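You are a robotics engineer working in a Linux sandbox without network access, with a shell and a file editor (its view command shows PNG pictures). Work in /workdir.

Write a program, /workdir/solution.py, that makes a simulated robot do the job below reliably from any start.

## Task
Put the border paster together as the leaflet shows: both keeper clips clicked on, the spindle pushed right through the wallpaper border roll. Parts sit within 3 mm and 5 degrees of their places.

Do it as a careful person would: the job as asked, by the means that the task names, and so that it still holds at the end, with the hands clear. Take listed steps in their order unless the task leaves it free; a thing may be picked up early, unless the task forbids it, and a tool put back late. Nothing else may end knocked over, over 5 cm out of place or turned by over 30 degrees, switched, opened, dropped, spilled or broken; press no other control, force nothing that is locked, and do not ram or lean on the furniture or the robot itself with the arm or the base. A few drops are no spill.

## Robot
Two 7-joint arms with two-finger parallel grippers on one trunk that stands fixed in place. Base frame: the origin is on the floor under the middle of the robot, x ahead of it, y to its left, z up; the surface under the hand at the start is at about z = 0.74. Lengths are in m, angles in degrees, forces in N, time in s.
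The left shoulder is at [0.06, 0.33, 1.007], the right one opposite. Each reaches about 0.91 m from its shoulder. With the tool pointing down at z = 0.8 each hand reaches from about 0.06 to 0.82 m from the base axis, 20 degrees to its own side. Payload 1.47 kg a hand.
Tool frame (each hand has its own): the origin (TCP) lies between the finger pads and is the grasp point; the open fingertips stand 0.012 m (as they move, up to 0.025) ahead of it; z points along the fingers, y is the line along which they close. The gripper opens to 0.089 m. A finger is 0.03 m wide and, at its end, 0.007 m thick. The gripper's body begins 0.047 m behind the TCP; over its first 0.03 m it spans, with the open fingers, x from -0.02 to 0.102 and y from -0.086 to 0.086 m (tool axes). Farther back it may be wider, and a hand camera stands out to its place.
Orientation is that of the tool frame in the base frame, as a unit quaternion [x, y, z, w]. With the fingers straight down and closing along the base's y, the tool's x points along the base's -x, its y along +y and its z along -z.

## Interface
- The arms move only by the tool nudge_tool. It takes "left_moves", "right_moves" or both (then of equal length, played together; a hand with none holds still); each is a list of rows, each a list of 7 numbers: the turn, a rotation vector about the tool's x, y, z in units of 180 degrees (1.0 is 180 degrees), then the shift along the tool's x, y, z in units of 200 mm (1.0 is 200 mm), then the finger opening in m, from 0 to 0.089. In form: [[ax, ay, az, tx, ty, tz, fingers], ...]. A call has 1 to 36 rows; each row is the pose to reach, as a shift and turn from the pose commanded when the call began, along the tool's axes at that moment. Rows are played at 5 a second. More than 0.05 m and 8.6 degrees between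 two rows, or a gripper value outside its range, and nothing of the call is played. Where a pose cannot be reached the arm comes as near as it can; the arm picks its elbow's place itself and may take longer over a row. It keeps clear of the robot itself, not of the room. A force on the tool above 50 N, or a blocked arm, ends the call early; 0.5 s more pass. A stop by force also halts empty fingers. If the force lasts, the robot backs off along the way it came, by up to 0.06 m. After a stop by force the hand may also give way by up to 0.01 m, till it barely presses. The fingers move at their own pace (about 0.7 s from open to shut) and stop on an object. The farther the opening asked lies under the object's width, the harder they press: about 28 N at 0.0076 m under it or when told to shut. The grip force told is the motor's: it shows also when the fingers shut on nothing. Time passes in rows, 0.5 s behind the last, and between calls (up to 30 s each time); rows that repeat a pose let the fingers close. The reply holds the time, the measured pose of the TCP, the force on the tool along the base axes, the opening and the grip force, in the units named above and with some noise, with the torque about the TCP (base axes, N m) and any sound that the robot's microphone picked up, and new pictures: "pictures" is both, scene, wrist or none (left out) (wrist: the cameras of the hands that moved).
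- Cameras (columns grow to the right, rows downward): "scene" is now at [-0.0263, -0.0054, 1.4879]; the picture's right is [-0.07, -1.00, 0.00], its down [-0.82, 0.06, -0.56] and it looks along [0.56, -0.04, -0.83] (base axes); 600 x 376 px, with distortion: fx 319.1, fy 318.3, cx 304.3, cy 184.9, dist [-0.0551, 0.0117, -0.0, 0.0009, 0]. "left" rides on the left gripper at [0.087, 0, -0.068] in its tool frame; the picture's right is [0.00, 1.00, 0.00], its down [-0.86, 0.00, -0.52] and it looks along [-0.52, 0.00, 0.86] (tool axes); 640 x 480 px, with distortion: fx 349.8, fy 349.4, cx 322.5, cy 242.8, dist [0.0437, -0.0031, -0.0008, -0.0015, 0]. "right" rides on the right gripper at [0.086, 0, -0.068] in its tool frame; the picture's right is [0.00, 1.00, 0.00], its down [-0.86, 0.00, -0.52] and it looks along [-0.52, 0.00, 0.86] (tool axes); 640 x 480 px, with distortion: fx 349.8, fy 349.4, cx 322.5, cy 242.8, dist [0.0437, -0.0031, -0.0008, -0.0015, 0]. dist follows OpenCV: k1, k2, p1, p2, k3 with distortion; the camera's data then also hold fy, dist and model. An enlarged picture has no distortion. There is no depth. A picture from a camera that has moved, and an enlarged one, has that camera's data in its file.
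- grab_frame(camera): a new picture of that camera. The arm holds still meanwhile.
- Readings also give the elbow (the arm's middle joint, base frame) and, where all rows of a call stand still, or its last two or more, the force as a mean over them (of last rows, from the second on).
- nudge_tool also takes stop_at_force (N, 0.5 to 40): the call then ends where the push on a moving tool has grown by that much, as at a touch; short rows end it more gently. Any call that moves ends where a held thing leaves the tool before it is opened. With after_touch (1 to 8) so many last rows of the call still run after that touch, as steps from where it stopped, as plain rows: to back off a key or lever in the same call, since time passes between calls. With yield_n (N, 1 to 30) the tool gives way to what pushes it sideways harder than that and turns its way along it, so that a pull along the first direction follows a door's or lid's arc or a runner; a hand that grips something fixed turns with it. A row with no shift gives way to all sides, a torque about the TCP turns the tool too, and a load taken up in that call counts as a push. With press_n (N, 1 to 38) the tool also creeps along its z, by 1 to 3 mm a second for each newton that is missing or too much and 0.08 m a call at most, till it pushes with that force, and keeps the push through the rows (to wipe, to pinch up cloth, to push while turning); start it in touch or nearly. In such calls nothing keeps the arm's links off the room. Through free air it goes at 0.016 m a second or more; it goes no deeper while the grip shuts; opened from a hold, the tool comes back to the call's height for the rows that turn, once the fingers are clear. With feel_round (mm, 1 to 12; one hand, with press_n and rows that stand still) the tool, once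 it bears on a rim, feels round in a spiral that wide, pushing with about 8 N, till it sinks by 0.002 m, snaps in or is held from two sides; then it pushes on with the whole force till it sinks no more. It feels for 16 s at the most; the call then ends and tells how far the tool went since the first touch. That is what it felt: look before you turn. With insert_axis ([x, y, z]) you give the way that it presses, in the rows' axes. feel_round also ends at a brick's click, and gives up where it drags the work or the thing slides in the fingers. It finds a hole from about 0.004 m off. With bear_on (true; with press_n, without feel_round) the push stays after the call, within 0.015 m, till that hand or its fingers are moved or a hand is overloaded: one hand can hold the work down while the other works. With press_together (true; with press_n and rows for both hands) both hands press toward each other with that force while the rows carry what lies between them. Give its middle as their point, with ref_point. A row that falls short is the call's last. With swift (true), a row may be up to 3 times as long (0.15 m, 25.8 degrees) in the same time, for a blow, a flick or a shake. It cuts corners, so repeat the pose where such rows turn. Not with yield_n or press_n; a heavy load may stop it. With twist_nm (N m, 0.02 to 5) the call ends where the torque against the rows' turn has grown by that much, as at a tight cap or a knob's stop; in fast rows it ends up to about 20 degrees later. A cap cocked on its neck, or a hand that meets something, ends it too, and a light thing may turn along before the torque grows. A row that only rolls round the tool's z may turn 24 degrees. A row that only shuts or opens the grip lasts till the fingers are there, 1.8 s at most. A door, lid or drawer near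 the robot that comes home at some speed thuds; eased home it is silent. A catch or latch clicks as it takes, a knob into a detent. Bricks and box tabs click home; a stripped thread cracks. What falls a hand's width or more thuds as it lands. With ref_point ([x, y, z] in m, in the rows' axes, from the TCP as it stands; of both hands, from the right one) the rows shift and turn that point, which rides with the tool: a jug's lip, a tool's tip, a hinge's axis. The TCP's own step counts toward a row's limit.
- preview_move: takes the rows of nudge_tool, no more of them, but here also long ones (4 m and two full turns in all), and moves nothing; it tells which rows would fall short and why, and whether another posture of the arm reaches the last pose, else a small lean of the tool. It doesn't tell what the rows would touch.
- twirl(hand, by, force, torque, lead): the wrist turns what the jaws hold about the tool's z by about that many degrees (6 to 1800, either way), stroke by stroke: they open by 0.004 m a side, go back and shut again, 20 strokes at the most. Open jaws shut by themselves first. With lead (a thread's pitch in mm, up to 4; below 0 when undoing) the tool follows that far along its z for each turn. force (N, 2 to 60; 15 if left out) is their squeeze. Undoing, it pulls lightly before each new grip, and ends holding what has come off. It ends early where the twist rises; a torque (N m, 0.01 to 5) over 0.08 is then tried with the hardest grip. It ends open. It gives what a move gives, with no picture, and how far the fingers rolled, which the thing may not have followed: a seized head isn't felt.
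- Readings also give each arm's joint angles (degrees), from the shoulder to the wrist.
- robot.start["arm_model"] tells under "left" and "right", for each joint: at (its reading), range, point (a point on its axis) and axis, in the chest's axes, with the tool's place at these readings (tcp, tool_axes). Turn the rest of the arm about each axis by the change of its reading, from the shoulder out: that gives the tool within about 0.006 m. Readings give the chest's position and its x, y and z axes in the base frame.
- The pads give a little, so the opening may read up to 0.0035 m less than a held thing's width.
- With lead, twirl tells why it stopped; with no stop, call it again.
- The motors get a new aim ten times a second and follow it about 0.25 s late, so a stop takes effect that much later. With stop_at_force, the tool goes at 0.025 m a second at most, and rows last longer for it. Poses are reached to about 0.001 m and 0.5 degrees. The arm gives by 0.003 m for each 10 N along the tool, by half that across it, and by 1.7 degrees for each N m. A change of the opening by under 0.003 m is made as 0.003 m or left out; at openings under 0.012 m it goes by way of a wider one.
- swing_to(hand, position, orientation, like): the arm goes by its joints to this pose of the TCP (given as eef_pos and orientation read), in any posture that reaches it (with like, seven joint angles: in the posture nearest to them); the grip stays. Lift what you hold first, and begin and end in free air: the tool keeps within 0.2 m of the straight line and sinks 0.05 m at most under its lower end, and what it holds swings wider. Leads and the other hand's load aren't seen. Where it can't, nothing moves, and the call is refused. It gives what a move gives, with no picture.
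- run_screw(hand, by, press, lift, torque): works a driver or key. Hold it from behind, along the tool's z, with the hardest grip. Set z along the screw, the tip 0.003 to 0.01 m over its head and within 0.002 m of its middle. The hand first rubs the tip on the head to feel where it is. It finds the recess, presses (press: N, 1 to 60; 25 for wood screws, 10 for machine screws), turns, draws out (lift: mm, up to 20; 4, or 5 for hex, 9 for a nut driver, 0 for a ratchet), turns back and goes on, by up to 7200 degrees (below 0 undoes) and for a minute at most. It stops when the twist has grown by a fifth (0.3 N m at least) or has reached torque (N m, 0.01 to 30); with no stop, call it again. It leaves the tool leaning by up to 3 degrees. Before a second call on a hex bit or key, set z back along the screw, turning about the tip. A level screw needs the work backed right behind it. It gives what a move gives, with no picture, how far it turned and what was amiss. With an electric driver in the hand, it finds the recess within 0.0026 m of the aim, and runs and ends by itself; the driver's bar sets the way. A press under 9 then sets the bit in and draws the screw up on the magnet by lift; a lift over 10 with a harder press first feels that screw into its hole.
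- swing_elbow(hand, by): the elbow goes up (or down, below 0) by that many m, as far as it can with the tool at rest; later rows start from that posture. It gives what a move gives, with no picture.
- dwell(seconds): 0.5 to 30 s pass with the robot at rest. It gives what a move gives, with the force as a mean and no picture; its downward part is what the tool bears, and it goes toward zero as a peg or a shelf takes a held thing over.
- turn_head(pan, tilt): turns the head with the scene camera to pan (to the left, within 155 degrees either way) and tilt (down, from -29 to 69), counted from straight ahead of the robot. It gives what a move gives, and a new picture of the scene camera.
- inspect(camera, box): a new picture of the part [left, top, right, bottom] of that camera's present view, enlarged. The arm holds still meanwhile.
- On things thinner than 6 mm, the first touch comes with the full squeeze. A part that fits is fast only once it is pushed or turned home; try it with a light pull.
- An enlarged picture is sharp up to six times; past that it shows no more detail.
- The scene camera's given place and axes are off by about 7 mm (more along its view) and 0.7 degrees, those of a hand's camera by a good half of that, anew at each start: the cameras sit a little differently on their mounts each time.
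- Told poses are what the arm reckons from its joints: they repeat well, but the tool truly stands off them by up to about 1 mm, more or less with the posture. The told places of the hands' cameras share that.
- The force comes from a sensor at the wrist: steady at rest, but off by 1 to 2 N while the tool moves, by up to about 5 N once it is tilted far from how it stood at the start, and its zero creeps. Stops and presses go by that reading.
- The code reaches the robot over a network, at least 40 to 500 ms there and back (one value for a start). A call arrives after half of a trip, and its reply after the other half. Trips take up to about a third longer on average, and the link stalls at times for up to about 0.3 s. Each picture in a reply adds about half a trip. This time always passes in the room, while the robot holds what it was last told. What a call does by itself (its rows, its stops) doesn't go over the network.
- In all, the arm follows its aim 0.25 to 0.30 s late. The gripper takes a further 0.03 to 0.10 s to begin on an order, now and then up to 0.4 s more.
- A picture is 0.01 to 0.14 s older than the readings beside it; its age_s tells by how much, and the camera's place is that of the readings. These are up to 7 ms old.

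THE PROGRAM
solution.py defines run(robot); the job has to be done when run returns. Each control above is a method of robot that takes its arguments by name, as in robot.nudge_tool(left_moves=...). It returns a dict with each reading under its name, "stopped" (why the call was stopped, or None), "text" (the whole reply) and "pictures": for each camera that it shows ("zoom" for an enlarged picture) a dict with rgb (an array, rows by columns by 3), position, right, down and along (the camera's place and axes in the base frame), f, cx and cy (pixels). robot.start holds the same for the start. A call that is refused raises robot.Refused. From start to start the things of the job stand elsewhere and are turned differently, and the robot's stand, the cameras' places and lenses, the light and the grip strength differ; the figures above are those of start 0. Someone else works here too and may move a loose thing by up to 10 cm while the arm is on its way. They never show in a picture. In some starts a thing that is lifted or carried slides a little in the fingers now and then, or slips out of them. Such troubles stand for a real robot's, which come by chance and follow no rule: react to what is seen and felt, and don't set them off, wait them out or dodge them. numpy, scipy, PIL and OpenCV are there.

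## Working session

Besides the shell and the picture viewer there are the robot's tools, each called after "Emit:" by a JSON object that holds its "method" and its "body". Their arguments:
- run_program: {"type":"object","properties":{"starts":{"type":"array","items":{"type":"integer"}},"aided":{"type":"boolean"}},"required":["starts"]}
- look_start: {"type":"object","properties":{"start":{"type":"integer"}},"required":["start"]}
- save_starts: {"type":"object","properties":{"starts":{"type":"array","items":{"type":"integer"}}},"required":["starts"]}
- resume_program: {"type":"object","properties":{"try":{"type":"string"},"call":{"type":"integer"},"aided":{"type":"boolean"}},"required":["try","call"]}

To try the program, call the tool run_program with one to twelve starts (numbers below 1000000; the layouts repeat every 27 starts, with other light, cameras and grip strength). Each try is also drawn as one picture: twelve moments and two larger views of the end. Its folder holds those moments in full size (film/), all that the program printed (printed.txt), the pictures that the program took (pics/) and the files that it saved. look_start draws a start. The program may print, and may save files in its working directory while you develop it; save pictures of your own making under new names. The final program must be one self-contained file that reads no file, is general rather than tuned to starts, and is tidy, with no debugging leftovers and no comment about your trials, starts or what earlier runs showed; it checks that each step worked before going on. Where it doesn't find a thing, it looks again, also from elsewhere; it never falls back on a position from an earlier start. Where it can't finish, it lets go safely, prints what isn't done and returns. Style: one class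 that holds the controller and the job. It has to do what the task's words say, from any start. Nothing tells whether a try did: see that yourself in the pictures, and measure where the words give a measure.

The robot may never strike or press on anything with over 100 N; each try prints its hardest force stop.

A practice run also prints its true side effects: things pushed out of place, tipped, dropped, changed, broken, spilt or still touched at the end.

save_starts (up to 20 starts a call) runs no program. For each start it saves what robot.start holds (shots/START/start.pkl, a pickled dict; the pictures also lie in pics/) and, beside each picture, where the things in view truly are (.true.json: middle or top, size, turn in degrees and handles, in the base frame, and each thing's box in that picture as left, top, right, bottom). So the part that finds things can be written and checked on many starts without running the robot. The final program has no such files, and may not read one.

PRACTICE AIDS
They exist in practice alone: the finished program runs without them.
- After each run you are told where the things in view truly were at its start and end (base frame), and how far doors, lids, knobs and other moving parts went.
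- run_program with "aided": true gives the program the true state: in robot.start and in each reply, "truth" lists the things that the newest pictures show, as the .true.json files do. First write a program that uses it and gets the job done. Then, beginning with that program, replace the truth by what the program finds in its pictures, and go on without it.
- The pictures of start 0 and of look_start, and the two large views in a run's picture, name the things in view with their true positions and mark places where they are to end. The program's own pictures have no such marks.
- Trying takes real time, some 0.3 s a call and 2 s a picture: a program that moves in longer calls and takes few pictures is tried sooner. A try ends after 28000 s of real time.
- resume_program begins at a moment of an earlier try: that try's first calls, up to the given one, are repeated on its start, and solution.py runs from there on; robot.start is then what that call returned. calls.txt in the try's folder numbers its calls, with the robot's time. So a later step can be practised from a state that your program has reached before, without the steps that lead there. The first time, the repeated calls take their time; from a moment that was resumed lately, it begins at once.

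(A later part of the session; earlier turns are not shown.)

```bash
cd /workdir && cat dev/p4_arm.py
```

```text
# ---------------------------------------------------------------- the arm and its gripper

WIDE_OPEN = 0.089
DOWN = turn("y", 180)
CAMERA_MOUNT = shift(0.0865, 0, -0.068) @ turn("y", -31.15) @ turn("z", 90)


def tip_reach(opening):
    """How far the fingertips stand ahead of the tool's origin; they swing on 55 mm links."""
    return np.sqrt(0.055 ** 2 - (opening / 2 - 0.009) ** 2) - 0.0303


def finger_model(opening):
    y, tip = opening / 2 / MM, tip_reach(opening) / MM
    outline = ((13.2, tip - 0.85), (14.6, tip - 2.25), (14.6, tip - 38))
    pad = np.array([(side * x, face, z) for side in (-1, 1) for face in (y, y + 2) for x, z in outline])
    return model(mirrored([pad, box((-14.6, 14.6), (y + 2, y + 7.6), (tip - 39.1, tip)),
                           box((-7.5, 7.5), (y + 7.6, y + 13.3), (tip - 36, tip - 10.4))], 1), step=1.0)


def link_model(opening):
    y, tip = opening / 2 / MM, tip_reach(opening) / MM
    outline = [(y + 2, tip - 37), (y + 18, tip - 37), (y + 44, tip - 64), (y - 2, tip - 64)]
    return model(mirrored([bar((-14, 14), outline)], 1), step=8.0)


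def hand_boxes(wide, narrow):
    """Boxes (low and high corner, one side of y) round a hand that moves between two openings, with room to spare."""
    inner, outer = narrow / 2 / MM, wide / 2 / MM
    back, tip = sorted(tip_reach(np.array([wide, narrow])) / MM)
    return np.array([[(-15.8, inner, back - 40), (15.8, outer + 8.2, tip + 1.5)],
                     [(-9, inner, back - 40), (9, outer + 14.5, tip - 9)],
                     [(-17, inner, back - 52), (17, outer + 23, tip - 36)],
                     [(-17, inner - 1, back - 60), (17, outer + 33, tip - 43)],
                     [(-19, inner - 2, -110), (19, 55 + 0.77 * outer, tip - 53)],
                     [(-23, -1, -84), (27, 52, -44)],
                     [(-62, -1, -330), (50, 60, -78)],
                     [(71, -1, -104), (106, 22, -61)],
                     [(27, -1, -140), (100, 14, -80)]]) * MM


def room_in(boxes, points):
    """The least gap between points and boxes that lie on both sides of y."""
    if not len(points):
        return np.inf
    points = np.c_[points[:, 0], np.abs(points[:, 1]), points[:, 2]].T[:, :, None]
    gaps = [np.maximum(boxes[:, 0, axis] - points[axis], points[axis] - boxes[:, 1, axis]) for axis in range(3)]
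    return np.maximum(np.maximum(gaps[0], gaps[1]), gaps[2]).min()


def lowest(boxes, pose):
    up = pose[2, :3]
    return pose[2, 3] + (np.minimum(boxes[:, 0] * up, boxes[:, 1] * up)[:, [0, 2]].sum(axis=1)
                         - abs(up[1]) * boxes[:, 1, 1]).min()


def make_arm(description, chest):
    tool = shift(*(chest + description["tcp"]))
    tool[:3, :3] = Rotation.from_matrix(np.array(description["tool_axes"]).T).as_matrix()
    return SimpleNamespace(points=chest + description["point"], axes=unit(np.array(description["axis"])), tool=tool,
                           zero=np.array(description["at"]), limits=np.array(description["range"]))


def arm_chain(arm, joints):
    """The tool's pose at these joint angles, and the joints' points and axes."""
    pose, points, axes = np.eye(4), [], []
    for point, axis, change in zip(arm.points, arm.axes, (joints - arm.zero) * DEG):
        points.append(apply(pose, point))
        axes.append(pose[:3, :3] @ axis)
        step = twist(np.r_[axis * change, 0, 0, 0])
        pose = pose @ at(step, point - apply(step, point))
    return pose @ arm.tool, np.array(points), np.array(axes)


def solve_joints(arm, pose, joints, fixed=()):
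    """Joint angles for a tool pose, found from those given; None if there are none."""
    joints = np.array(joints, float)
    free = [index for index in range(7) if index not in fixed]
    for step in range(25):
        reached, points, axes = arm_chain(arm, joints)
        spin = cv2.Rodrigues(pose[:3, :3] @ reached[:3, :3].T)[0][:, 0]
        miss = np.r_[pose[:3, 3] - reached[:3, 3], 0.3 * spin]
        if np.linalg.norm(miss) < 0.5 * MM:
            return np.r_[joints[:6], (joints[6] + 180) % 360 - 180]
        if step == 0:
            joints[6] += spin @ axes[6] / DEG
        else:
            slopes = np.c_[np.cross(axes, reached[:3, 3] - points), 0.3 * axes][free]
            change = np.linalg.solve(slopes @ slopes.T + 1e-4 * np.eye(len(free)), slopes @ miss) / DEG
            joints[free] += change * min(1, 25 / np.abs(change).max())
    return None


def leeway(arm, joints):
    """Degrees left to the nearest joint limit or to a stretched elbow."""
    if joints is None:
        return 0.0
    return min((joints - arm.limits[:, 0]).min(), (arm.limits[:, 1] - joints).min(), joints[3] - 20)


def posture(arm, pose, near=None):
    """Joint angles for a tool pose, or None: those that follow on from near ones, or else with the elbow on top."""
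    wrist = apply(pose, [0, 0, -0.24]) - arm.points[0]
    if not 0.16 < np.linalg.norm(wrist) < 0.735:
        return None
    joints = None if near is None else solve_joints(arm, pose, near)
    if leeway(arm, joints) <= 7:
        joints = solve_joints(arm, pose, [heading(wrist) * arm.axes[0, 2], 15, 0, 100, 0, 70, 0], (2,))
    return joints if leeway(arm, joints) > 7 else None


def between(start, end, step):
    """Poses along the straight way from start to end, at most step apart."""
    spin = untwist(end @ inverse(start))[:3]
    way = end[:3, 3] - start[:3, 3]
    count = int(max(np.linalg.norm(way) / step, np.linalg.norm(spin) / DEG / min(8, step / MM))) + 1
    return [at(twist(np.r_[spin * share, 0, 0, 0]) @ start, start[:3, 3] + way * share)
            for share in np.arange(1, count + 1) / count]


def raised(pose, by):
    return shift(z=by) @ pose


def backed(tool, by):
    """A tool pose drawn back as nearly upward as the faces of its pads allow."""
    return shift(*(by * unit([0, 0, 1] - tool[2, 1] * tool[:3, 1]))) @ tool


def camera_pose(target, bearing, slope, distance):
    """The tool pose whose camera sees the target from this distance, looking along bearing and down by slope."""
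    camera = turn("z", bearing) @ turn("y", slope + 8 - 90 + 31.15) @ DOWN @ CAMERA_MOUNT
    sight = apply(turn("z", bearing) @ turn("y", slope), [distance, 0, 0])
    return at(camera, target - sight) @ inverse(CAMERA_MOUNT)


def gap_between(first, second):
    """The distance between two poses, a degree of turn counting as two millimetres."""
    error = untwist(inverse(first) @ second)
    return np.hypot(np.linalg.norm(error[3:]), np.linalg.norm(error[:3]) / DEG * 2 * MM)


def nearby(tool, cloud):
    """The cloud's points round the hand, in the tool's axes."""
    points = apply(inverse(tool), cloud)
    return points[(np.abs(points[:, 0]) < 0.14) & (np.abs(points[:, 1]) < 0.13) & (points[:, 2] < 0.06)]


def solve_mount(sightings, frame):
    """The camera's mount and the frame's pose, from views with the frame's pose in each and the fingers."""
    def unpack(values):
        return CAMERA_MOUNT @ twist(values[:6]), shift(*values[6:9]) @ turn("z", values[9] / DEG)

    def misses(values):
        mount, pose = unpack(values)
        errors = [untwist(inverse(view.tool) @ pose @ inverse(mount @ seen)) / ([0.08 * DEG] * 3 + [0.4 * MM] * 3)
                  for view, seen in sightings]
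        errors += [untwist(mount @ seen) / ([0.3 * DEG] * 3 + [0.3 * MM] * 3) for seen in fingers]
        return np.concatenate(errors + [values[:6] / ([0.5 * DEG] * 3 + [4 * MM] * 3)])

    fingers = []
    values = np.r_[np.zeros(6), frame[:3, 3], heading(frame[:, 0]) * DEG]
    values = least_squares(misses, values, x_scale=1e-3, loss="soft_l1").x
    for view, _ in sightings:
        camera = unpack(values)[0]
        close = SimpleNamespace(**{**vars(view), "pose": camera, "screens": []})
        fit = fit_edges([close], view.screens[0][0], np.eye(4), [0.1 * DEG] * 3 + [1 * MM] * 3, 1.5 * MM)
        if fit.share > 0.45:
            fingers.append(inverse(camera) @ fit.pose)
    return unpack(least_squares(misses, values, x_scale=1e-3, loss="soft_l1").x)


# ---------------------------------------------------------------- grips

PICK_GAPS = (0.024, 0.013, 0.007)
PUT_GAPS = (0.008, 0.005)
SPINDLE_RUN = 0.192
TUMBLE_DROP = 0.004


def leans(kind, pose):
    """Poses, each with a cost, that are all the same to a thing: a round one may be taken from aside."""
    if not kind.round:
        return [(0.0, pose)]
    level = pose @ turn("x", -np.arctan2(pose[2, 1], pose[2, 2]) / DEG)
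    return [(abs(lean) / 10, level @ turn("x", lean)) for lean in (0, 12, -12, 25, -25)]


def alike(kind, pose):
    """The same, with the thing turned end for end too; the cheapest first."""
    return sorted((choice for twin in kind.twins for choice in leans(kind, pose @ twin)), key=lambda choice: choice[0])


def grips(kind, pose):
    """Ways to hold a thing that lies so, the best first: cost, pinch, and the thing's pose in the tool's axes."""
    found = []
    for pinch in kind.pinches:
        closing, slant = np.eye(3)[pinch.axis], abs(pose[2, pinch.axis])
        if slant > 0.72:
            continue
        steepest = np.argmax(np.abs(pose[2, :3]) * (1 - closing))
        inward = -np.sign(pose[2, steepest]) * np.eye(3)[steepest]
        across = np.cross(closing, inward)
        slides = kind.slide * np.array([0, 0.5, -0.5, 1, -1, 1.6, -1.6]) if kind.slide else [0]
        shallower = [less for less in (0, 2 * MM, 4 * MM) if not kind.round or pinch.depth - less > 2.4 * MM]
        tilts = (0, 15, -15, 30, -30, 45, -45, 60)
        for side, tilt, less, slide in itertools.product((1, -1), tilts, shallower, slides):
            axes = np.eye(4)
            axes[:3, :3] = np.column_stack([side * across, side * closing, inward])
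            corner = 15 * MM * np.sin(tilt * DEG)
            tips = pinch.point + inward * (pinch.depth - less - abs(corner)) + across * (side * corner + slide)
            grip = inverse(at(axes @ turn("y", tilt), tips) @ shift(z=-tip_reach(pinch.width)))
            if room_in(hand_boxes(pinch.width, pinch.width)[5:], apply(grip, kind.shape.skin)) > 0:
                lever = abs(pinch.point @ across + slide) / MM
                cost = pinch.cost + 5 * slant + abs(tilt) / 13 + less / MM / 3 + min(lever / 12, 2.5)
                found.append((cost + 3 * (abs(slide) > kind.slide), pinch, grip))
    return sorted(found, key=lambda choice: choice[0])


def rough_grips(kind, pose):
    """Grips from above that close along any line, on edges if need be. They serve to fetch a part from a tight spot."""
    found, least = [], min(pinch.width for pinch in kind.pinches)
    for yaw, aside, depth in itertools.product(range(0, 360, 15), (0, 9 * MM, -9 * MM), (4 * MM, 1 * MM)):
        axes = at(turn("z", yaw) @ DOWN, pose[:3, 3]) @ shift(aside, 0, depth)
        x, y, z = apply(inverse(axes) @ pose, kind.shape.skin).T
        ys = y[(np.abs(x) < 16 * MM) & (z < 2 * MM)]
        if len(ys) and np.ptp(ys) < 0.07:
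            tool = axes @ shift(0, (ys.min() + ys.max()) / 2, -tip_reach(least))
            cost = 12 + (np.ptp(ys) + abs(aside) - 2 * depth) / (8 * MM)
            found.append((cost, SimpleNamespace(axis=None, width=np.ptp(ys), least=least), inverse(tool) @ pose))
    return sorted(found, key=lambda choice: choice[0])


def meeting_pose(pose, side, height):
    """Where a part that lies on its side is handed over: that side faces the giver, its top the other hand."""
    meeting = shift(0.42, 0, height) @ turn("x", 45 * side)
    return meeting if pose[2, 1] * side > 0 else meeting @ turn("z", 180)


def drags(pinches):
    """Yields ways to drag the frame, the shortest first: a pinch, and a path in the frame's own axes.

    Held by one wall the frame follows like a trailer. So it is only drawn along
    the line to the hand, and turned about a point beyond its middle.
    """
    def effort(way):
        return way[0].cost + abs(way[1]) + abs(way[2]) / 500 + abs(way[3])

    pulls = np.arange(-3, 4) * 0.04
    choices = itertools.product(pinches, pulls, range(-135, 136, 15), pulls)
    for pinch, before, degrees, after in sorted(choices, key=effort):
        if degrees or (before and not after):
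            line = unit(pinch.point * [1, 1, 0])
            pivot, path = shift(*(-0.057 * line)), [np.eye(4)]
            for step, count in ((shift(*(np.sign(before) * 0.02 * line)), abs(before) / 0.02),
                                (pivot @ turn("z", np.sign(degrees) * 7.5) @ inverse(pivot), abs(degrees) / 7.5),
                                (shift(*(np.sign(after) * 0.02 * line)), abs(after) / 0.02)):
                for _ in range(round(count)):
                    path.append(path[-1] @ step)
            yield pinch, path
```

```bash
cd /workdir && sed -n 1,520p dev/p6_job.py
```

```text
# ---------------------------------------------------------------- the job

class PasterJob:
    """Drives the robot through the leaflet's steps. A setback is raised as a RuntimeError."""

    def __init__(self, robot):
        self.robot = robot
        self.state = robot.start
        self.kinds = make_kinds()
        self.roster = {kind.name + suffix: kind for kind in self.kinds.values()
                       for suffix in ([""] if kind.count == 1 else [" 1", " 2"])}
        chest = np.array(self.state["chest position"])
        self.arms = {hand: make_arm(self.state["arm_model"][hand], chest) for hand in HANDS}
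        self.aims = {hand: self.tool(hand) for hand in HANDS}
        self.openings = dict.fromkeys(HANDS, WIDE_OPEN)
        self.mounts = dict.fromkeys(HANDS, CAMERA_MOUNT)
        self.tints = {camera: table_tint(picture) for camera, picture in self.state["pictures"].items()}
        self.table = 0.74
        self.things = {}
        self.held = None
        self.unloaded = np.zeros(3)
        self.active = None
        self.worktop = None
        self.barred = []
        self.refuted = []

    # ------------------------------------------------------------ readings

    def tool(self, hand):
        pose = shift(*self.state[hand + "_eef_pos"])
        pose[:3, :3] = Rotation.from_quat(self.state[hand + "_orientation"]).as_matrix()
        return pose

    def joints(self, hand):
        return np.array(self.state[hand + "_joint angles"])

    def opening(self, hand):
        return self.state[hand + "_opening"]

    def force(self, hand):
        return np.array(self.state[hand + "_contact_force"])

    @property
    def frame(self):
        return self.things["frame"]

    # ------------------------------------------------------------ moving

    def play(self, hand, poses, **options):
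        """Plays tool poses as rows. Returns whether they ran to the end."""
        for first in range(0, len(poses), 36):
            batch, start = poses[first:first + 36], self.aims[hand]
            rows = [[*(untwist(inverse(start) @ pose) / ([np.pi] * 3 + [0.2] * 3)), self.openings[hand]]
                    for pose in batch]
            self.state = self.robot.nudge_tool(**{hand + "_moves": np.array(rows).tolist()}, **options)
            self.aims[hand] = batch[-1]
            if self.state["stopped"]:
                # The commanded pose stays on the rows' line, as far along as the tool got.
                line = [start] + [pose for a, b in zip([start] + batch, batch) for pose in between(a, b, 0.3 * MM)]
                self.aims[hand] = min(line, key=lambda pose: gap_between(pose, self.tool(hand)))
            # A hand that has given way is no longer aimed where it was sent.
            if np.linalg.norm(self.force(hand)) < 2.5 and gap_between(self.aims[hand], self.tool(hand)) > 3 * MM:
                self.aims[hand] = self.tool(hand)
            self.check_held()
            if self.state["stopped"]:
                return False
        return True

    def glide(self, hand, pose, step=0.03):
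        """A straight move through free air."""
        for _ in range(2):
            has_run = self.play(hand, between(self.aims[hand], pose, step))
            if gap_between(self.tool(hand), pose) < 4 * MM:
                return
            self.aims[hand] = self.tool(hand)
            if not has_run:
                break
        raise RuntimeError("the arm did not get to its pose")

    def feel_to(self, hand, *poses, step=4 * MM, force=6):
        """Moves through the poses until something pushes back. Returns how far the tool is short of the last."""
        starts = (self.aims[hand],) + poses
        self.play(hand, [pose for a, b in zip(starts, poses) for pose in between(a, b, step)], stop_at_force=force)
        return np.linalg.norm((self.tool(hand) - poses[-1])[:3, 3])

    def feel_round(self, hand, force):
        """Lets the held part feel for its opening in a small spiral, and presses it down."""
        downward = (-self.aims[hand][2, :3]).tolist()
        self.play(hand, [self.aims[hand]] * 12, press_n=force, feel_round=3, insert_axis=downward)
        self.aims[hand] = self.tool(hand)

    def ease(self, hand):
        """Takes the push or pull off a hand that bears down on something or has hold of it."""
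        for _ in range(5):
            if abs(self.force(hand)[2] - self.unloaded[2]) > 2.5:
                self.play(hand, [raised(self.aims[hand], 0.3 * MM * (self.force(hand) - self.unloaded)[2])] * 2)

    def press_till_snap(self, hand):
        """Bears down harder and harder. Returns whether a snap was heard."""
        for _ in range(16):
            if "snap" not in self.state["text"] and self.force(hand)[2] - self.unloaded[2] < 29:
                self.play(hand, [raised(self.aims[hand], -1 * MM), raised(self.aims[hand], -2 * MM)])
        return "snap" in self.state["text"]

    def set_opening(self, hand, opening):
        self.openings[hand] = float(np.clip(opening, 0, WIDE_OPEN))
        self.play(hand, [self.aims[hand]] * 2)

    def close_on(self, hand, pinch):
        """Closes the fingers. Returns whether they stop at the width of the thing."""
        self.set_opening(hand, pinch.least - 0.012)
        return pinch.least - 4 * MM < self.opening(hand) < pinch.width + 2 * MM

    def check_held(self):
        if self.held and self.opening(self.held.hand) < self.held.pinch.least - 5 * MM:
            thing, pose = self.things[self.held.name], self.tool(self.held.hand) @ self.held.grip
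            thing.pose = at(pose, [*pose[:2, 3], self.table])
            self.lose(thing)
            self.held = None
            raise RuntimeError(f"the {thing.name} slipped out of the fingers")

    def cloud(self, but=()):
        """Points on all that stands about."""
        but = list(but) + ([self.held.name] if self.held else [])
        points = [apply(thing.pose, thing.kind.shape.skin) for name, thing in self.things.items() if name not in but]
        return np.vstack(points + [np.zeros((0, 3))])

    def room(self, tool, boxes, cloud):
        """The least gap between a hand's boxes and the table or the cloud."""
        return min(lowest(boxes, tool) - self.table, room_in(boxes, nearby(tool, cloud)))

    def path_room(self, hand, tools, cloud):
        """The least gap round the hand and its load along these tool poses."""
        boxes = hand_boxes(self.opening(hand), self.opening(hand))
        rooms = [self.room(tool, boxes, cloud) for tool in tools]
        if self.held and self.held.hand == hand:
            bounds = self.things[self.held.name].kind.shape.bounds
            rooms += [min(room_in(bounds, apply(inverse(tool @ self.held.grip), cloud)),
                          lowest(bounds, tool @ self.held.grip) - self.table) for tool in tools]
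        return min(rooms)

    def swing_is_clear(self, hand, start, end, cloud):
        shares = np.linspace(0, 1, 3 + int(np.abs(end - start).max() / 5))
        tools = [arm_chain(self.arms[hand], start + (end - start) * share)[0] for share in shares]
        heights = [tool[2, 3] for tool in tools]
        return min(heights) > min(heights[0], heights[-1]) - 0.04 and self.path_room(hand, tools, cloud) > 12 * MM

    def swing(self, hand, pose, joints):
        """Moves by the joints, a long way in two halves. Returns whether the hand arrived."""
        if np.abs(joints - self.joints(hand)).max() > 170:
            middle = (joints + self.joints(hand)) / 2
            if not self.swing(hand, arm_chain(self.arms[hand], middle)[0], middle):
                return False
        try:
            self.state = self.robot.swing_to(hand=hand, position=pose[:3, 3].tolist(), like=joints.tolist(),
                                             orientation=Rotation.from_matrix(pose[:3, :3]).as_quat().tolist())
        except self.robot.Refused:
            return False
        arrived = gap_between(self.tool(hand), pose) < 3 * MM
        self.aims[hand] = pose if arrived else self.tool(hand)
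        self.check_held()
        return arrived

    def routes(self, hand, goal, joints):
        """Yields ways to the goal, the lowest first, as (pose, joint angles): up, across by swings, and down."""
        arm, start = self.arms[hand], self.aims[hand]
        for detour in (False, True):
            for height in self.table + np.array([0, 0.1, 0.14, 0.17, 0.2, 0.24, 0.29, 0.35]):
                ends = [raised(pose, max(0, height - pose[2, 3])) for pose in (start, goal)]
                near = [self.joints(hand) if ends[0] is start or height <= start[2, 3] else
                        posture(arm, ends[0], self.joints(hand)), posture(arm, ends[1], joints)]
                if near[0] is None or near[1] is None:
                    continue
                stops = list(zip(ends, near))
                if detour:
                    middle = np.r_[(near[0][0] + near[0][2] + near[1][0] + near[1][2]) / 2, 0, 0, 115, 0, 65,
                                   (near[0][6] + near[1][6]) / 2]
                    pose = arm_chain(arm, middle)[0]
                    pose = raised(pose, max(height, min(start[2, 3], goal[2, 3])) - pose[2, 3])
                    stops.insert(1, (pose, posture(arm, pose, middle)))
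                if stops[1][1] is not None:
                    yield stops

    def travel(self, hand, goal, joints=None):
        """Brings a hand to a pose in free air, clear of all that is known."""
        if self.active not in (None, hand):
            self.park(self.active)
        self.active = hand
        cloud = self.cloud()
        is_near = gap_between(self.aims[hand], goal) < 0.04
        if is_near and self.path_room(hand, between(self.aims[hand], goal, 0.01), cloud) > 0:
            return self.glide(hand, goal)
        for stops in list(self.routes(hand, goal, joints)):
            is_at_start = np.linalg.norm((self.aims[hand] - stops[0][0])[:2, 3]) < 5 * MM
            if is_at_start and all(self.swing_is_clear(hand, a[1], b[1], cloud) for a, b in zip(stops, stops[1:])):
                if stops[0][0][2, 3] > self.aims[hand][2, 3] + 1 * MM:
                    self.glide(hand, stops[0][0], 0.02)
                if all(self.swing(hand, *stop) for stop in stops[1:]):
                    if stops[-1][0][2, 3] > goal[2, 3] + 1 * MM:
                        self.glide(hand, goal, 0.02)
                    return None
        self.barred.append((hand, goal))
        raise RuntimeError("found no way for the arm")

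    def park(self, hand):
        side = np.sign(self.arms[hand].points[0, 1])
        self.active = hand
        self.travel(hand, shift(0.36, side * 0.6, self.table + 0.3) @ turn("z", 180 + side * 42) @ DOWN)
        self.active = None

    # ------------------------------------------------------------ seeing

    def look(self, hand):
        """A picture from a hand's camera, with the fingers as screens."""
        picture = self.robot.grab_frame(camera=hand)["pictures"][hand]
        for thing in self.things.values():
            thing.view.layers.clear()
        # The camera's axes are told to more digits than the tool's.
        tool = at(told_pose(picture) @ inverse(CAMERA_MOUNT), self.state[hand + "_eef_pos"])
        doubt = ROUGH if self.mounts[hand] is CAMERA_MOUNT else SHARP
        view = make_view(picture, tool @ self.mounts[hand], doubt, self.tints[hand])
        view.tool = tool
        view.screens = [(finger_model(self.opening(hand)), tool), (link_model(self.opening(hand)), tool)]
        if self.held and self.held.hand == hand:
            self.things[self.held.name].pose = tool @ self.held.grip
        return view

    def look_at(self, target, bearing, slope, distance, hands=None):
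        """A picture of the target from about that side, or None if no arm can get there."""
        if hands is None:
            hands = sorted(HANDS, key=lambda hand: abs(self.arms[hand].points[0, 1] - target[1])
                           - 0.3 * (hand == self.active))
        cloud = self.cloud()
        for aside, steeper, hand in itertools.product((0, 25, -25, 50, -50), (0, 12, -12), hands):
            pose = camera_pose(np.array(target), bearing + aside, slope + steeper, distance)
            if posture(self.arms[hand], pose) is not None and self.path_room(hand, [pose], cloud) > 0.03:
                try:
                    self.travel(hand, pose)
                except RuntimeError:
                    continue
                if self.openings[hand] < WIDE_OPEN:
                    self.set_opening(hand, WIDE_OPEN)
                return self.look(hand)
        return None

    def others(self, name):
        """The things whose whereabouts are known, but for this one and what is fitted to it."""
        return [thing for key, thing in self.things.items() if key != name and not thing.lost
                and (thing.place is None or not (self.frame.lost or name == "frame"))]

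    def loose(self):
        return [thing for name, thing in self.things.items()
                if thing.place is None and not (self.held and self.held.name == name)]

    def fitted(self):
        return [thing for thing in self.things.values() if thing.place is not None]

    def unfound(self):
        return [name for name in self.roster if name not in self.things or self.things[name].lost]

    def move_frame_to(self, pose):
        self.frame.pose = pose
        for thing in self.fitted():
            thing.pose = pose @ thing.place

    def set_place(self, thing, place):
        """Notes that a part is fitted at a place in the frame, or with None that it is not."""
        thing.place, thing.lost, thing.was_fitted = place, False, True
        self.frame.kind.shape.riders = [(part.kind.shape, part.place) for part in self.fitted()]
        self.move_frame_to(self.frame.pose)

    def lose(self, thing):
        """Notes that a thing is to be searched for afresh, and that it may lie any way from now on."""
        thing.lost, thing.mishaps = True, thing.mishaps + (thing is not self.frame)

    def remeasure(self, view, thing):
        """Fits a loose thing anew. Returns whether the picture shows it where it was."""
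        others = self.others(thing.name)
        fit = settle([view], thing.kind, thing.pose, self.table, others, (4 if thing.view.doubt == SHARP else 10) * MM)
        mark_unexplained([view], others)
        if merit([view], thing.kind, fit) < 0:
            return False
        foot = apply(fit.pose, thing.kind.shape.corners)[:, 2].min() - self.table
        is_flat = not thing.kind.round and abs(foot) < 3 * MM and np.abs(fit.pose[2, :3]).max() > 0.998
        if view.doubt == thing.view.doubt == SHARP and not is_flat:
            both = settle([view, thing.view], thing.kind, fit.pose, self.table, others, 3 * MM)
            fit = both if both.share > 0.85 * fit.share else fit
        thing.pose, thing.view, thing.lost = fit.pose, view, False
        if thing.name == "frame":
            self.move_frame_to(fit.pose)
        return True

    def note(self, name, pose, view):
        new = SimpleNamespace(name=name, kind=self.roster[name], place=None, was_fitted=False, mishaps=0)
        thing = self.things.setdefault(name, new)
        thing.pose, thing.view, thing.lost = pose, view, False
        if name == "frame":
            self.move_frame_to(pose)

    def discover(self, views, names, earlier=()):
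        """Searches pictures for things. The best finds come first, as they may explain what others seemed to be."""
        fallen = [thing.name for thing in self.loose() if thing.mishaps and not thing.kind.round]
        while True:
            names = [name for name in names if name in self.unfound() and name not in ("leaflet", *fallen)]
            known, finds, taken = self.others(None), [], []
            mark_unexplained([*views, *earlier], known)
            for name, view in itertools.product({self.roster[name].name: name for name in names[::-1]}.values(), views):
                kind = self.roster[name]
                fit = find(view, [*views, *earlier], kind, self.table, known)
                if fit:
                    doubts = sum(sort is kind and np.linalg.norm((pose - fit.pose)[:3, 3]) < 0.03
                                 for sort, pose in self.refuted)
                    finds.append((fit.merit - 0.15 * doubts, name, fit))
            for _, name, fit in sorted(finds, key=lambda found: -found[0]):
                radius = self.roster[name].shape.radius
                if all(name != other and np.linalg.norm((fit.pose - pose)[:3, 3]) > max(radius, size)
                       for other, pose, size in taken):
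                    self.note(name, fit.pose, fit.view)
                taken.append((name, fit.pose, radius))
            if not finds:
                return

    def note_leaflet(self, views, margin):
        mark_unexplained(views, [self.frame])
        pose = find_leaflet(views, self.frame.pose)
        if pose is not None:
            self.note("leaflet", pose @ shift(y=-margin), views[0])

    def take_stock(self, views):
        """Finds all things in a set of pictures, the large ones first."""
        self.note_leaflet(views, 0)
        self.discover(views, ["rest"])
        self.discover(views, self.roster)

    def observe(self, view, wanted=None, earlier=()):
        """Brings the loose things in a picture up to date, and looks in it for those that are missing."""
        for thing in [thing for thing in self.loose() if not (thing.lost and thing.mishaps)]:
            shown = share_shown(view, thing.kind.shape, thing.pose, self.others(thing.name))
            if (shown > 0.5 or thing.name == wanted) and thing.name != "leaflet" and not self.remeasure(view, thing):
                if not thing.lost and (shown > 0.8 or thing.name == wanted):
                    thing.lost = True
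                    self.refuted.append((thing.kind, thing.pose))
        self.discover([view], self.roster, earlier)

    def search(self, name):
        """Looks for a thing where it was last seen, then all over the table. Returns whether it is found."""
        middle = self.frame.pose[:2, 3] if "frame" in self.things else np.array([0.5, 0.0])
        spots = [middle + aside for aside in itertools.product((-0.14, 0.1), (-0.48, -0.24, 0, 0.2, 0.4))]
        looks = [(spot, *side) for side in ((180, 75), (80, 60), (-80, 60)) for spot in spots]
        if name in self.things:
            start = self.things[name].pose[:2, 3]
            near = sorted(spots, key=lambda spot: np.linalg.norm(spot - start))[:4]
            looks = ([(start, 180, 80), (start, 90, 60), (start, -90, 60), (start, 180, 55)]
                     + [(spot, 135, 70) for spot in near] + looks)
        views = []
        for spot, bearing, slope in looks:
            view = name in self.unfound() and self.look_at([*spot, self.table], bearing, slope, 0.32)
            if view:
                self.observe(view, name, views[-4:])
                views = views[-7:] + [view]
                if len(views) > 2 and name != "frame" and name in self.unfound():
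                    mark_unexplained(views, self.others(name))
                    fit = find_tumbled(views, self.roster[name], self.table, self.others(name))
                    if fit:
                        self.note(name, self.same_way_up(name, fit.pose), fit.view)
        return name not in self.unfound()

    def same_way_up(self, name, pose):
        """A clip looks alike on both faces, so it is taken to lie as nearly as it did before."""
        before = self.things[name].pose if name in self.things else np.eye(4)
        return pose @ FACES[3] if self.roster[name].name == "clip" and pose[:3, 2] @ before[:3, 2] < 0 else pose

    def find_frame(self):
        """Finds the frame and the leaflet behind it with the head camera, the arms out of its way."""
        for hand in HANDS:
            self.glide(hand, raised(self.aims[hand], max(0, self.table + 0.33 - self.aims[hand][2, 3])))
            self.park(hand)
        pan, tilt = self.state["head pan, tilt"]
        for more_pan, more_tilt in ((0, 0), (0, -12), (25, -5), (-25, -5)):
            if {"frame", "leaflet"} & set(self.unfound()):
                picture = self.robot.turn_head(pan=pan + more_pan, tilt=tilt + more_tilt)["pictures"]["scene"]
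                view = make_view(picture, told_pose(picture), ROUGH, self.tints["scene"])
                self.discover([view], ["frame"])
                if "frame" in self.things:
                    self.note_leaflet([view], 0.02)
        if not self.search("frame"):
            raise RuntimeError("the frame is nowhere to be seen")

    def calibrate(self, hand):
        """Finds how a camera sits on its hand, from views of the frame and of the fingers."""
        sightings = []
        for bearing, slope in ((-100, 55), (100, 55), (180, 85), (50, 70), (-50, 70), (180, 55)):
            middle = self.frame.pose[:3, 3] + [0, 0, 0.04]
            view = len(sightings) < 4 and self.look_at(middle, bearing, slope, 0.27, [hand])
            if view:
                self.observe_frame(view)
                fit = fit_edges([view], self.frame.kind.shape, self.frame.pose, [0.7 * DEG] * 3 + [8 * MM] * 3, 6 * MM)
                if fit.share > 0.5:
                    sightings.append((view, inverse(view.pose) @ fit.pose))
        if len(sightings) < 3:
            raise RuntimeError("the frame is not where it was seen")
        self.mounts[hand], pose = solve_mount(sightings, self.frame.pose)
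        self.table = pose[2, 3]
        self.move_frame_to(pose)

    def observe_frame(self, view):
        self.frame.lost = not self.remeasure(view, self.frame)
        self.discover([view], ["frame"])

    def survey(self):
        """Looks over the table from above and notes where things may be set down."""
        spots = ((0.06, 0.32), (-0.16, 0.3), (-0.16, 0.04), (0.07, 0), (0.07, -0.26), (-0.16, -0.19), (-0.1, -0.42))
        views = [self.look_at(self.frame.pose[:3, 3] + [ahead, aside, 0], 180, 80, 0.38) for ahead, aside in spots]
        self.take_stock([view for view in views if view is not None])
        corners = [apply(thing.pose, thing.kind.shape.corners)[:, :2]
                   for thing in self.things.values() if thing.name != "pot"]
        self.worktop = ConvexHull(np.vstack(corners)).equations

    # ------------------------------------------------------------ planning

    def stance(self, hand, tools, pinch, gaps, cloud):
        """Cost, finger gap and joint angles for working at the first of these tool poses, or None."""
        if any(other == hand and gap_between(pose, at(tools[0], pose[:3, 3])) < 0.01
               and np.linalg.norm((pose - tools[0])[:2, 3]) < 0.02 for other, pose in self.barred):
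            return None
        for rank, gap in enumerate(gaps):
            boxes, room = hand_boxes(min(pinch.width + gap, WIDE_OPEN), pinch.width), np.inf
            if lowest(boxes, tools[0]) < self.table:
                return None
            if rank == 0:
                joints = posture(self.arms[hand], tools[0])
                if joints is None or leeway(self.arms[hand], solve_joints(self.arms[hand], tools[-1], joints)) < 7:
                    return None
            for tool in tools:
                room = min(room, room_in(boxes, nearby(tool, cloud)))
                if room < 0:
                    break
            if room >= 0:
                cost = rank + max(0, 3 - room / MM) / 3 + max(0, 25 - leeway(self.arms[hand], joints)) / 15
                return SimpleNamespace(cost=cost, gap=gap, joints=joints, tool=tools[0])
        return None

    def best_stance(self, hand, poses, way, grip, pinch, gaps, cloud):
        """The cheapest stance for a grip among a thing's (cost, pose) choices; way makes the poses the tool passes."""
        best = None
        for cost, pose in poses:
            if best is None or cost < best.cost:
                found = self.stance(hand, way(pose @ inverse(grip)), pinch, gaps, cloud)
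                if found and (best is None or found.cost + cost < best.cost):
                    best, found.pose, found.cost = found, pose, found.cost + cost
        return best

    def way_up(self, tool):
        tools = [backed(tool, by) for by in (0, 0.02, 0.045, 0.07)]
        top = raised(tools[-1], max(0, self.table + 0.085 - tool[2, 3]))
        return tools + [raised(tool, 0.03)] * bool(abs(tool[2, 1]) > 0.1) + [top]

    def way_out(self, tool):
        out = [shift(*(by * self.frame.pose[:3, 0])) @ tool for by in np.linspace(0, SPINDLE_RUN, 8)]
        return out + self.way_up(out[-1])[1:]

    def is_covered(self, thing, but=()):
        """Whether another loose part lies over the thing."""
        points = apply(thing.pose, thing.kind.shape.skin[::3])
        return any(hidden(thing.pose[:3, 3] + [0, 0, 10], points, other.kind.shape, other.pose, 1.5 * MM).any()
                   for other in self.loose() if other.kind.pinches and other.name not in ("frame", thing.name, *but)
                   and other.pose[2, 3] > thing.pose[2, 3] + 5 * MM)

    def picks(self, thing, goals=(), but=(), may_be_rough=False):
        """Yields the ways to pick a thing up, the plainest grips first. They keep off the table at a goal."""
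        if self.is_covered(thing, but):
            return
        cloud, starts = self.cloud([thing.name, *but]), leans(thing.kind, thing.pose)
        cloud = cloud[np.linalg.norm(cloud[:, :2] - thing.pose[:2, 3], axis=1) < 0.35]
        choices = grips(thing.kind, starts[0][1])
        if may_be_rough and thing.mishaps and not thing.kind.round:
            choices += rough_grips(thing.kind, thing.pose)
        for cost, pinch, grip in choices:
            boxes = hand_boxes(pinch.width + PUT_GAPS[-1], pinch.width)
            if not goals or any(lowest(boxes, goal @ inverse(grip)) > self.table for _, goal in goals):
                for hand in HANDS:
                    pick = self.best_stance(hand, starts, self.way_up, grip, pinch, PICK_GAPS, cloud)
                    if pick:
                        yield SimpleNamespace(cost=cost, hand=hand, name=thing.name, pinch=pinch, grip=grip, pick=pick)

    def plan(self, thing, goals, way, picks=None):
        """The best hand and grip to take a thing to one of the goals, (cost, pose) each; or None."""
        cloud, best = self.cloud([thing.name]), None
        for pick in (self.picks(thing, goals) if picks is None else picks) if goals else ():
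            plan = SimpleNamespace(**vars(pick))
            if best and plan.cost > best.cost:
                break
            plan.cost += plan.pick.cost + 0.4 * (plan.hand != self.active)
            if best is None or plan.cost < best.cost:
                plan.put = self.best_stance(plan.hand, goals, way, plan.grip, plan.pinch, PUT_GAPS, cloud)
                if plan.put and (best is None or plan.cost + plan.put.cost < best.cost):
                    best, plan.cost = plan, plan.cost + plan.put.cost
        return best

    def goals_in_frame(self, kind, place):
        """The poses in which a part is at its place, and the way that it comes there."""
        pose = self.frame.pose @ place
        goals = alike(kind, pose)
        if kind.name != "spindle":
            return goals, self.way_up
        cloud = self.cloud([name for name, thing in self.things.items()
                            if thing.place is not None or name in ("frame", "spindle", "roll")])
        lane = np.array([[(0, -1, -15), (101 + SPINDLE_RUN / MM + 8, 17, 200)]]) * MM
        return goals if room_in(lane, apply(inverse(pose), cloud)) > 0 else [], self.way_out

    def plan_fitting(self, thing, place):
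        plan = self.plan(thing, *self.goals_in_frame(thing.kind, place))
        if plan:
            plan.place = inverse(self.frame.pose) @ plan.put.pose
        return plan

    def has_access(self, kind, place):
        """Whether a hand could bring such a part to its place, with the frame where it stands."""
```

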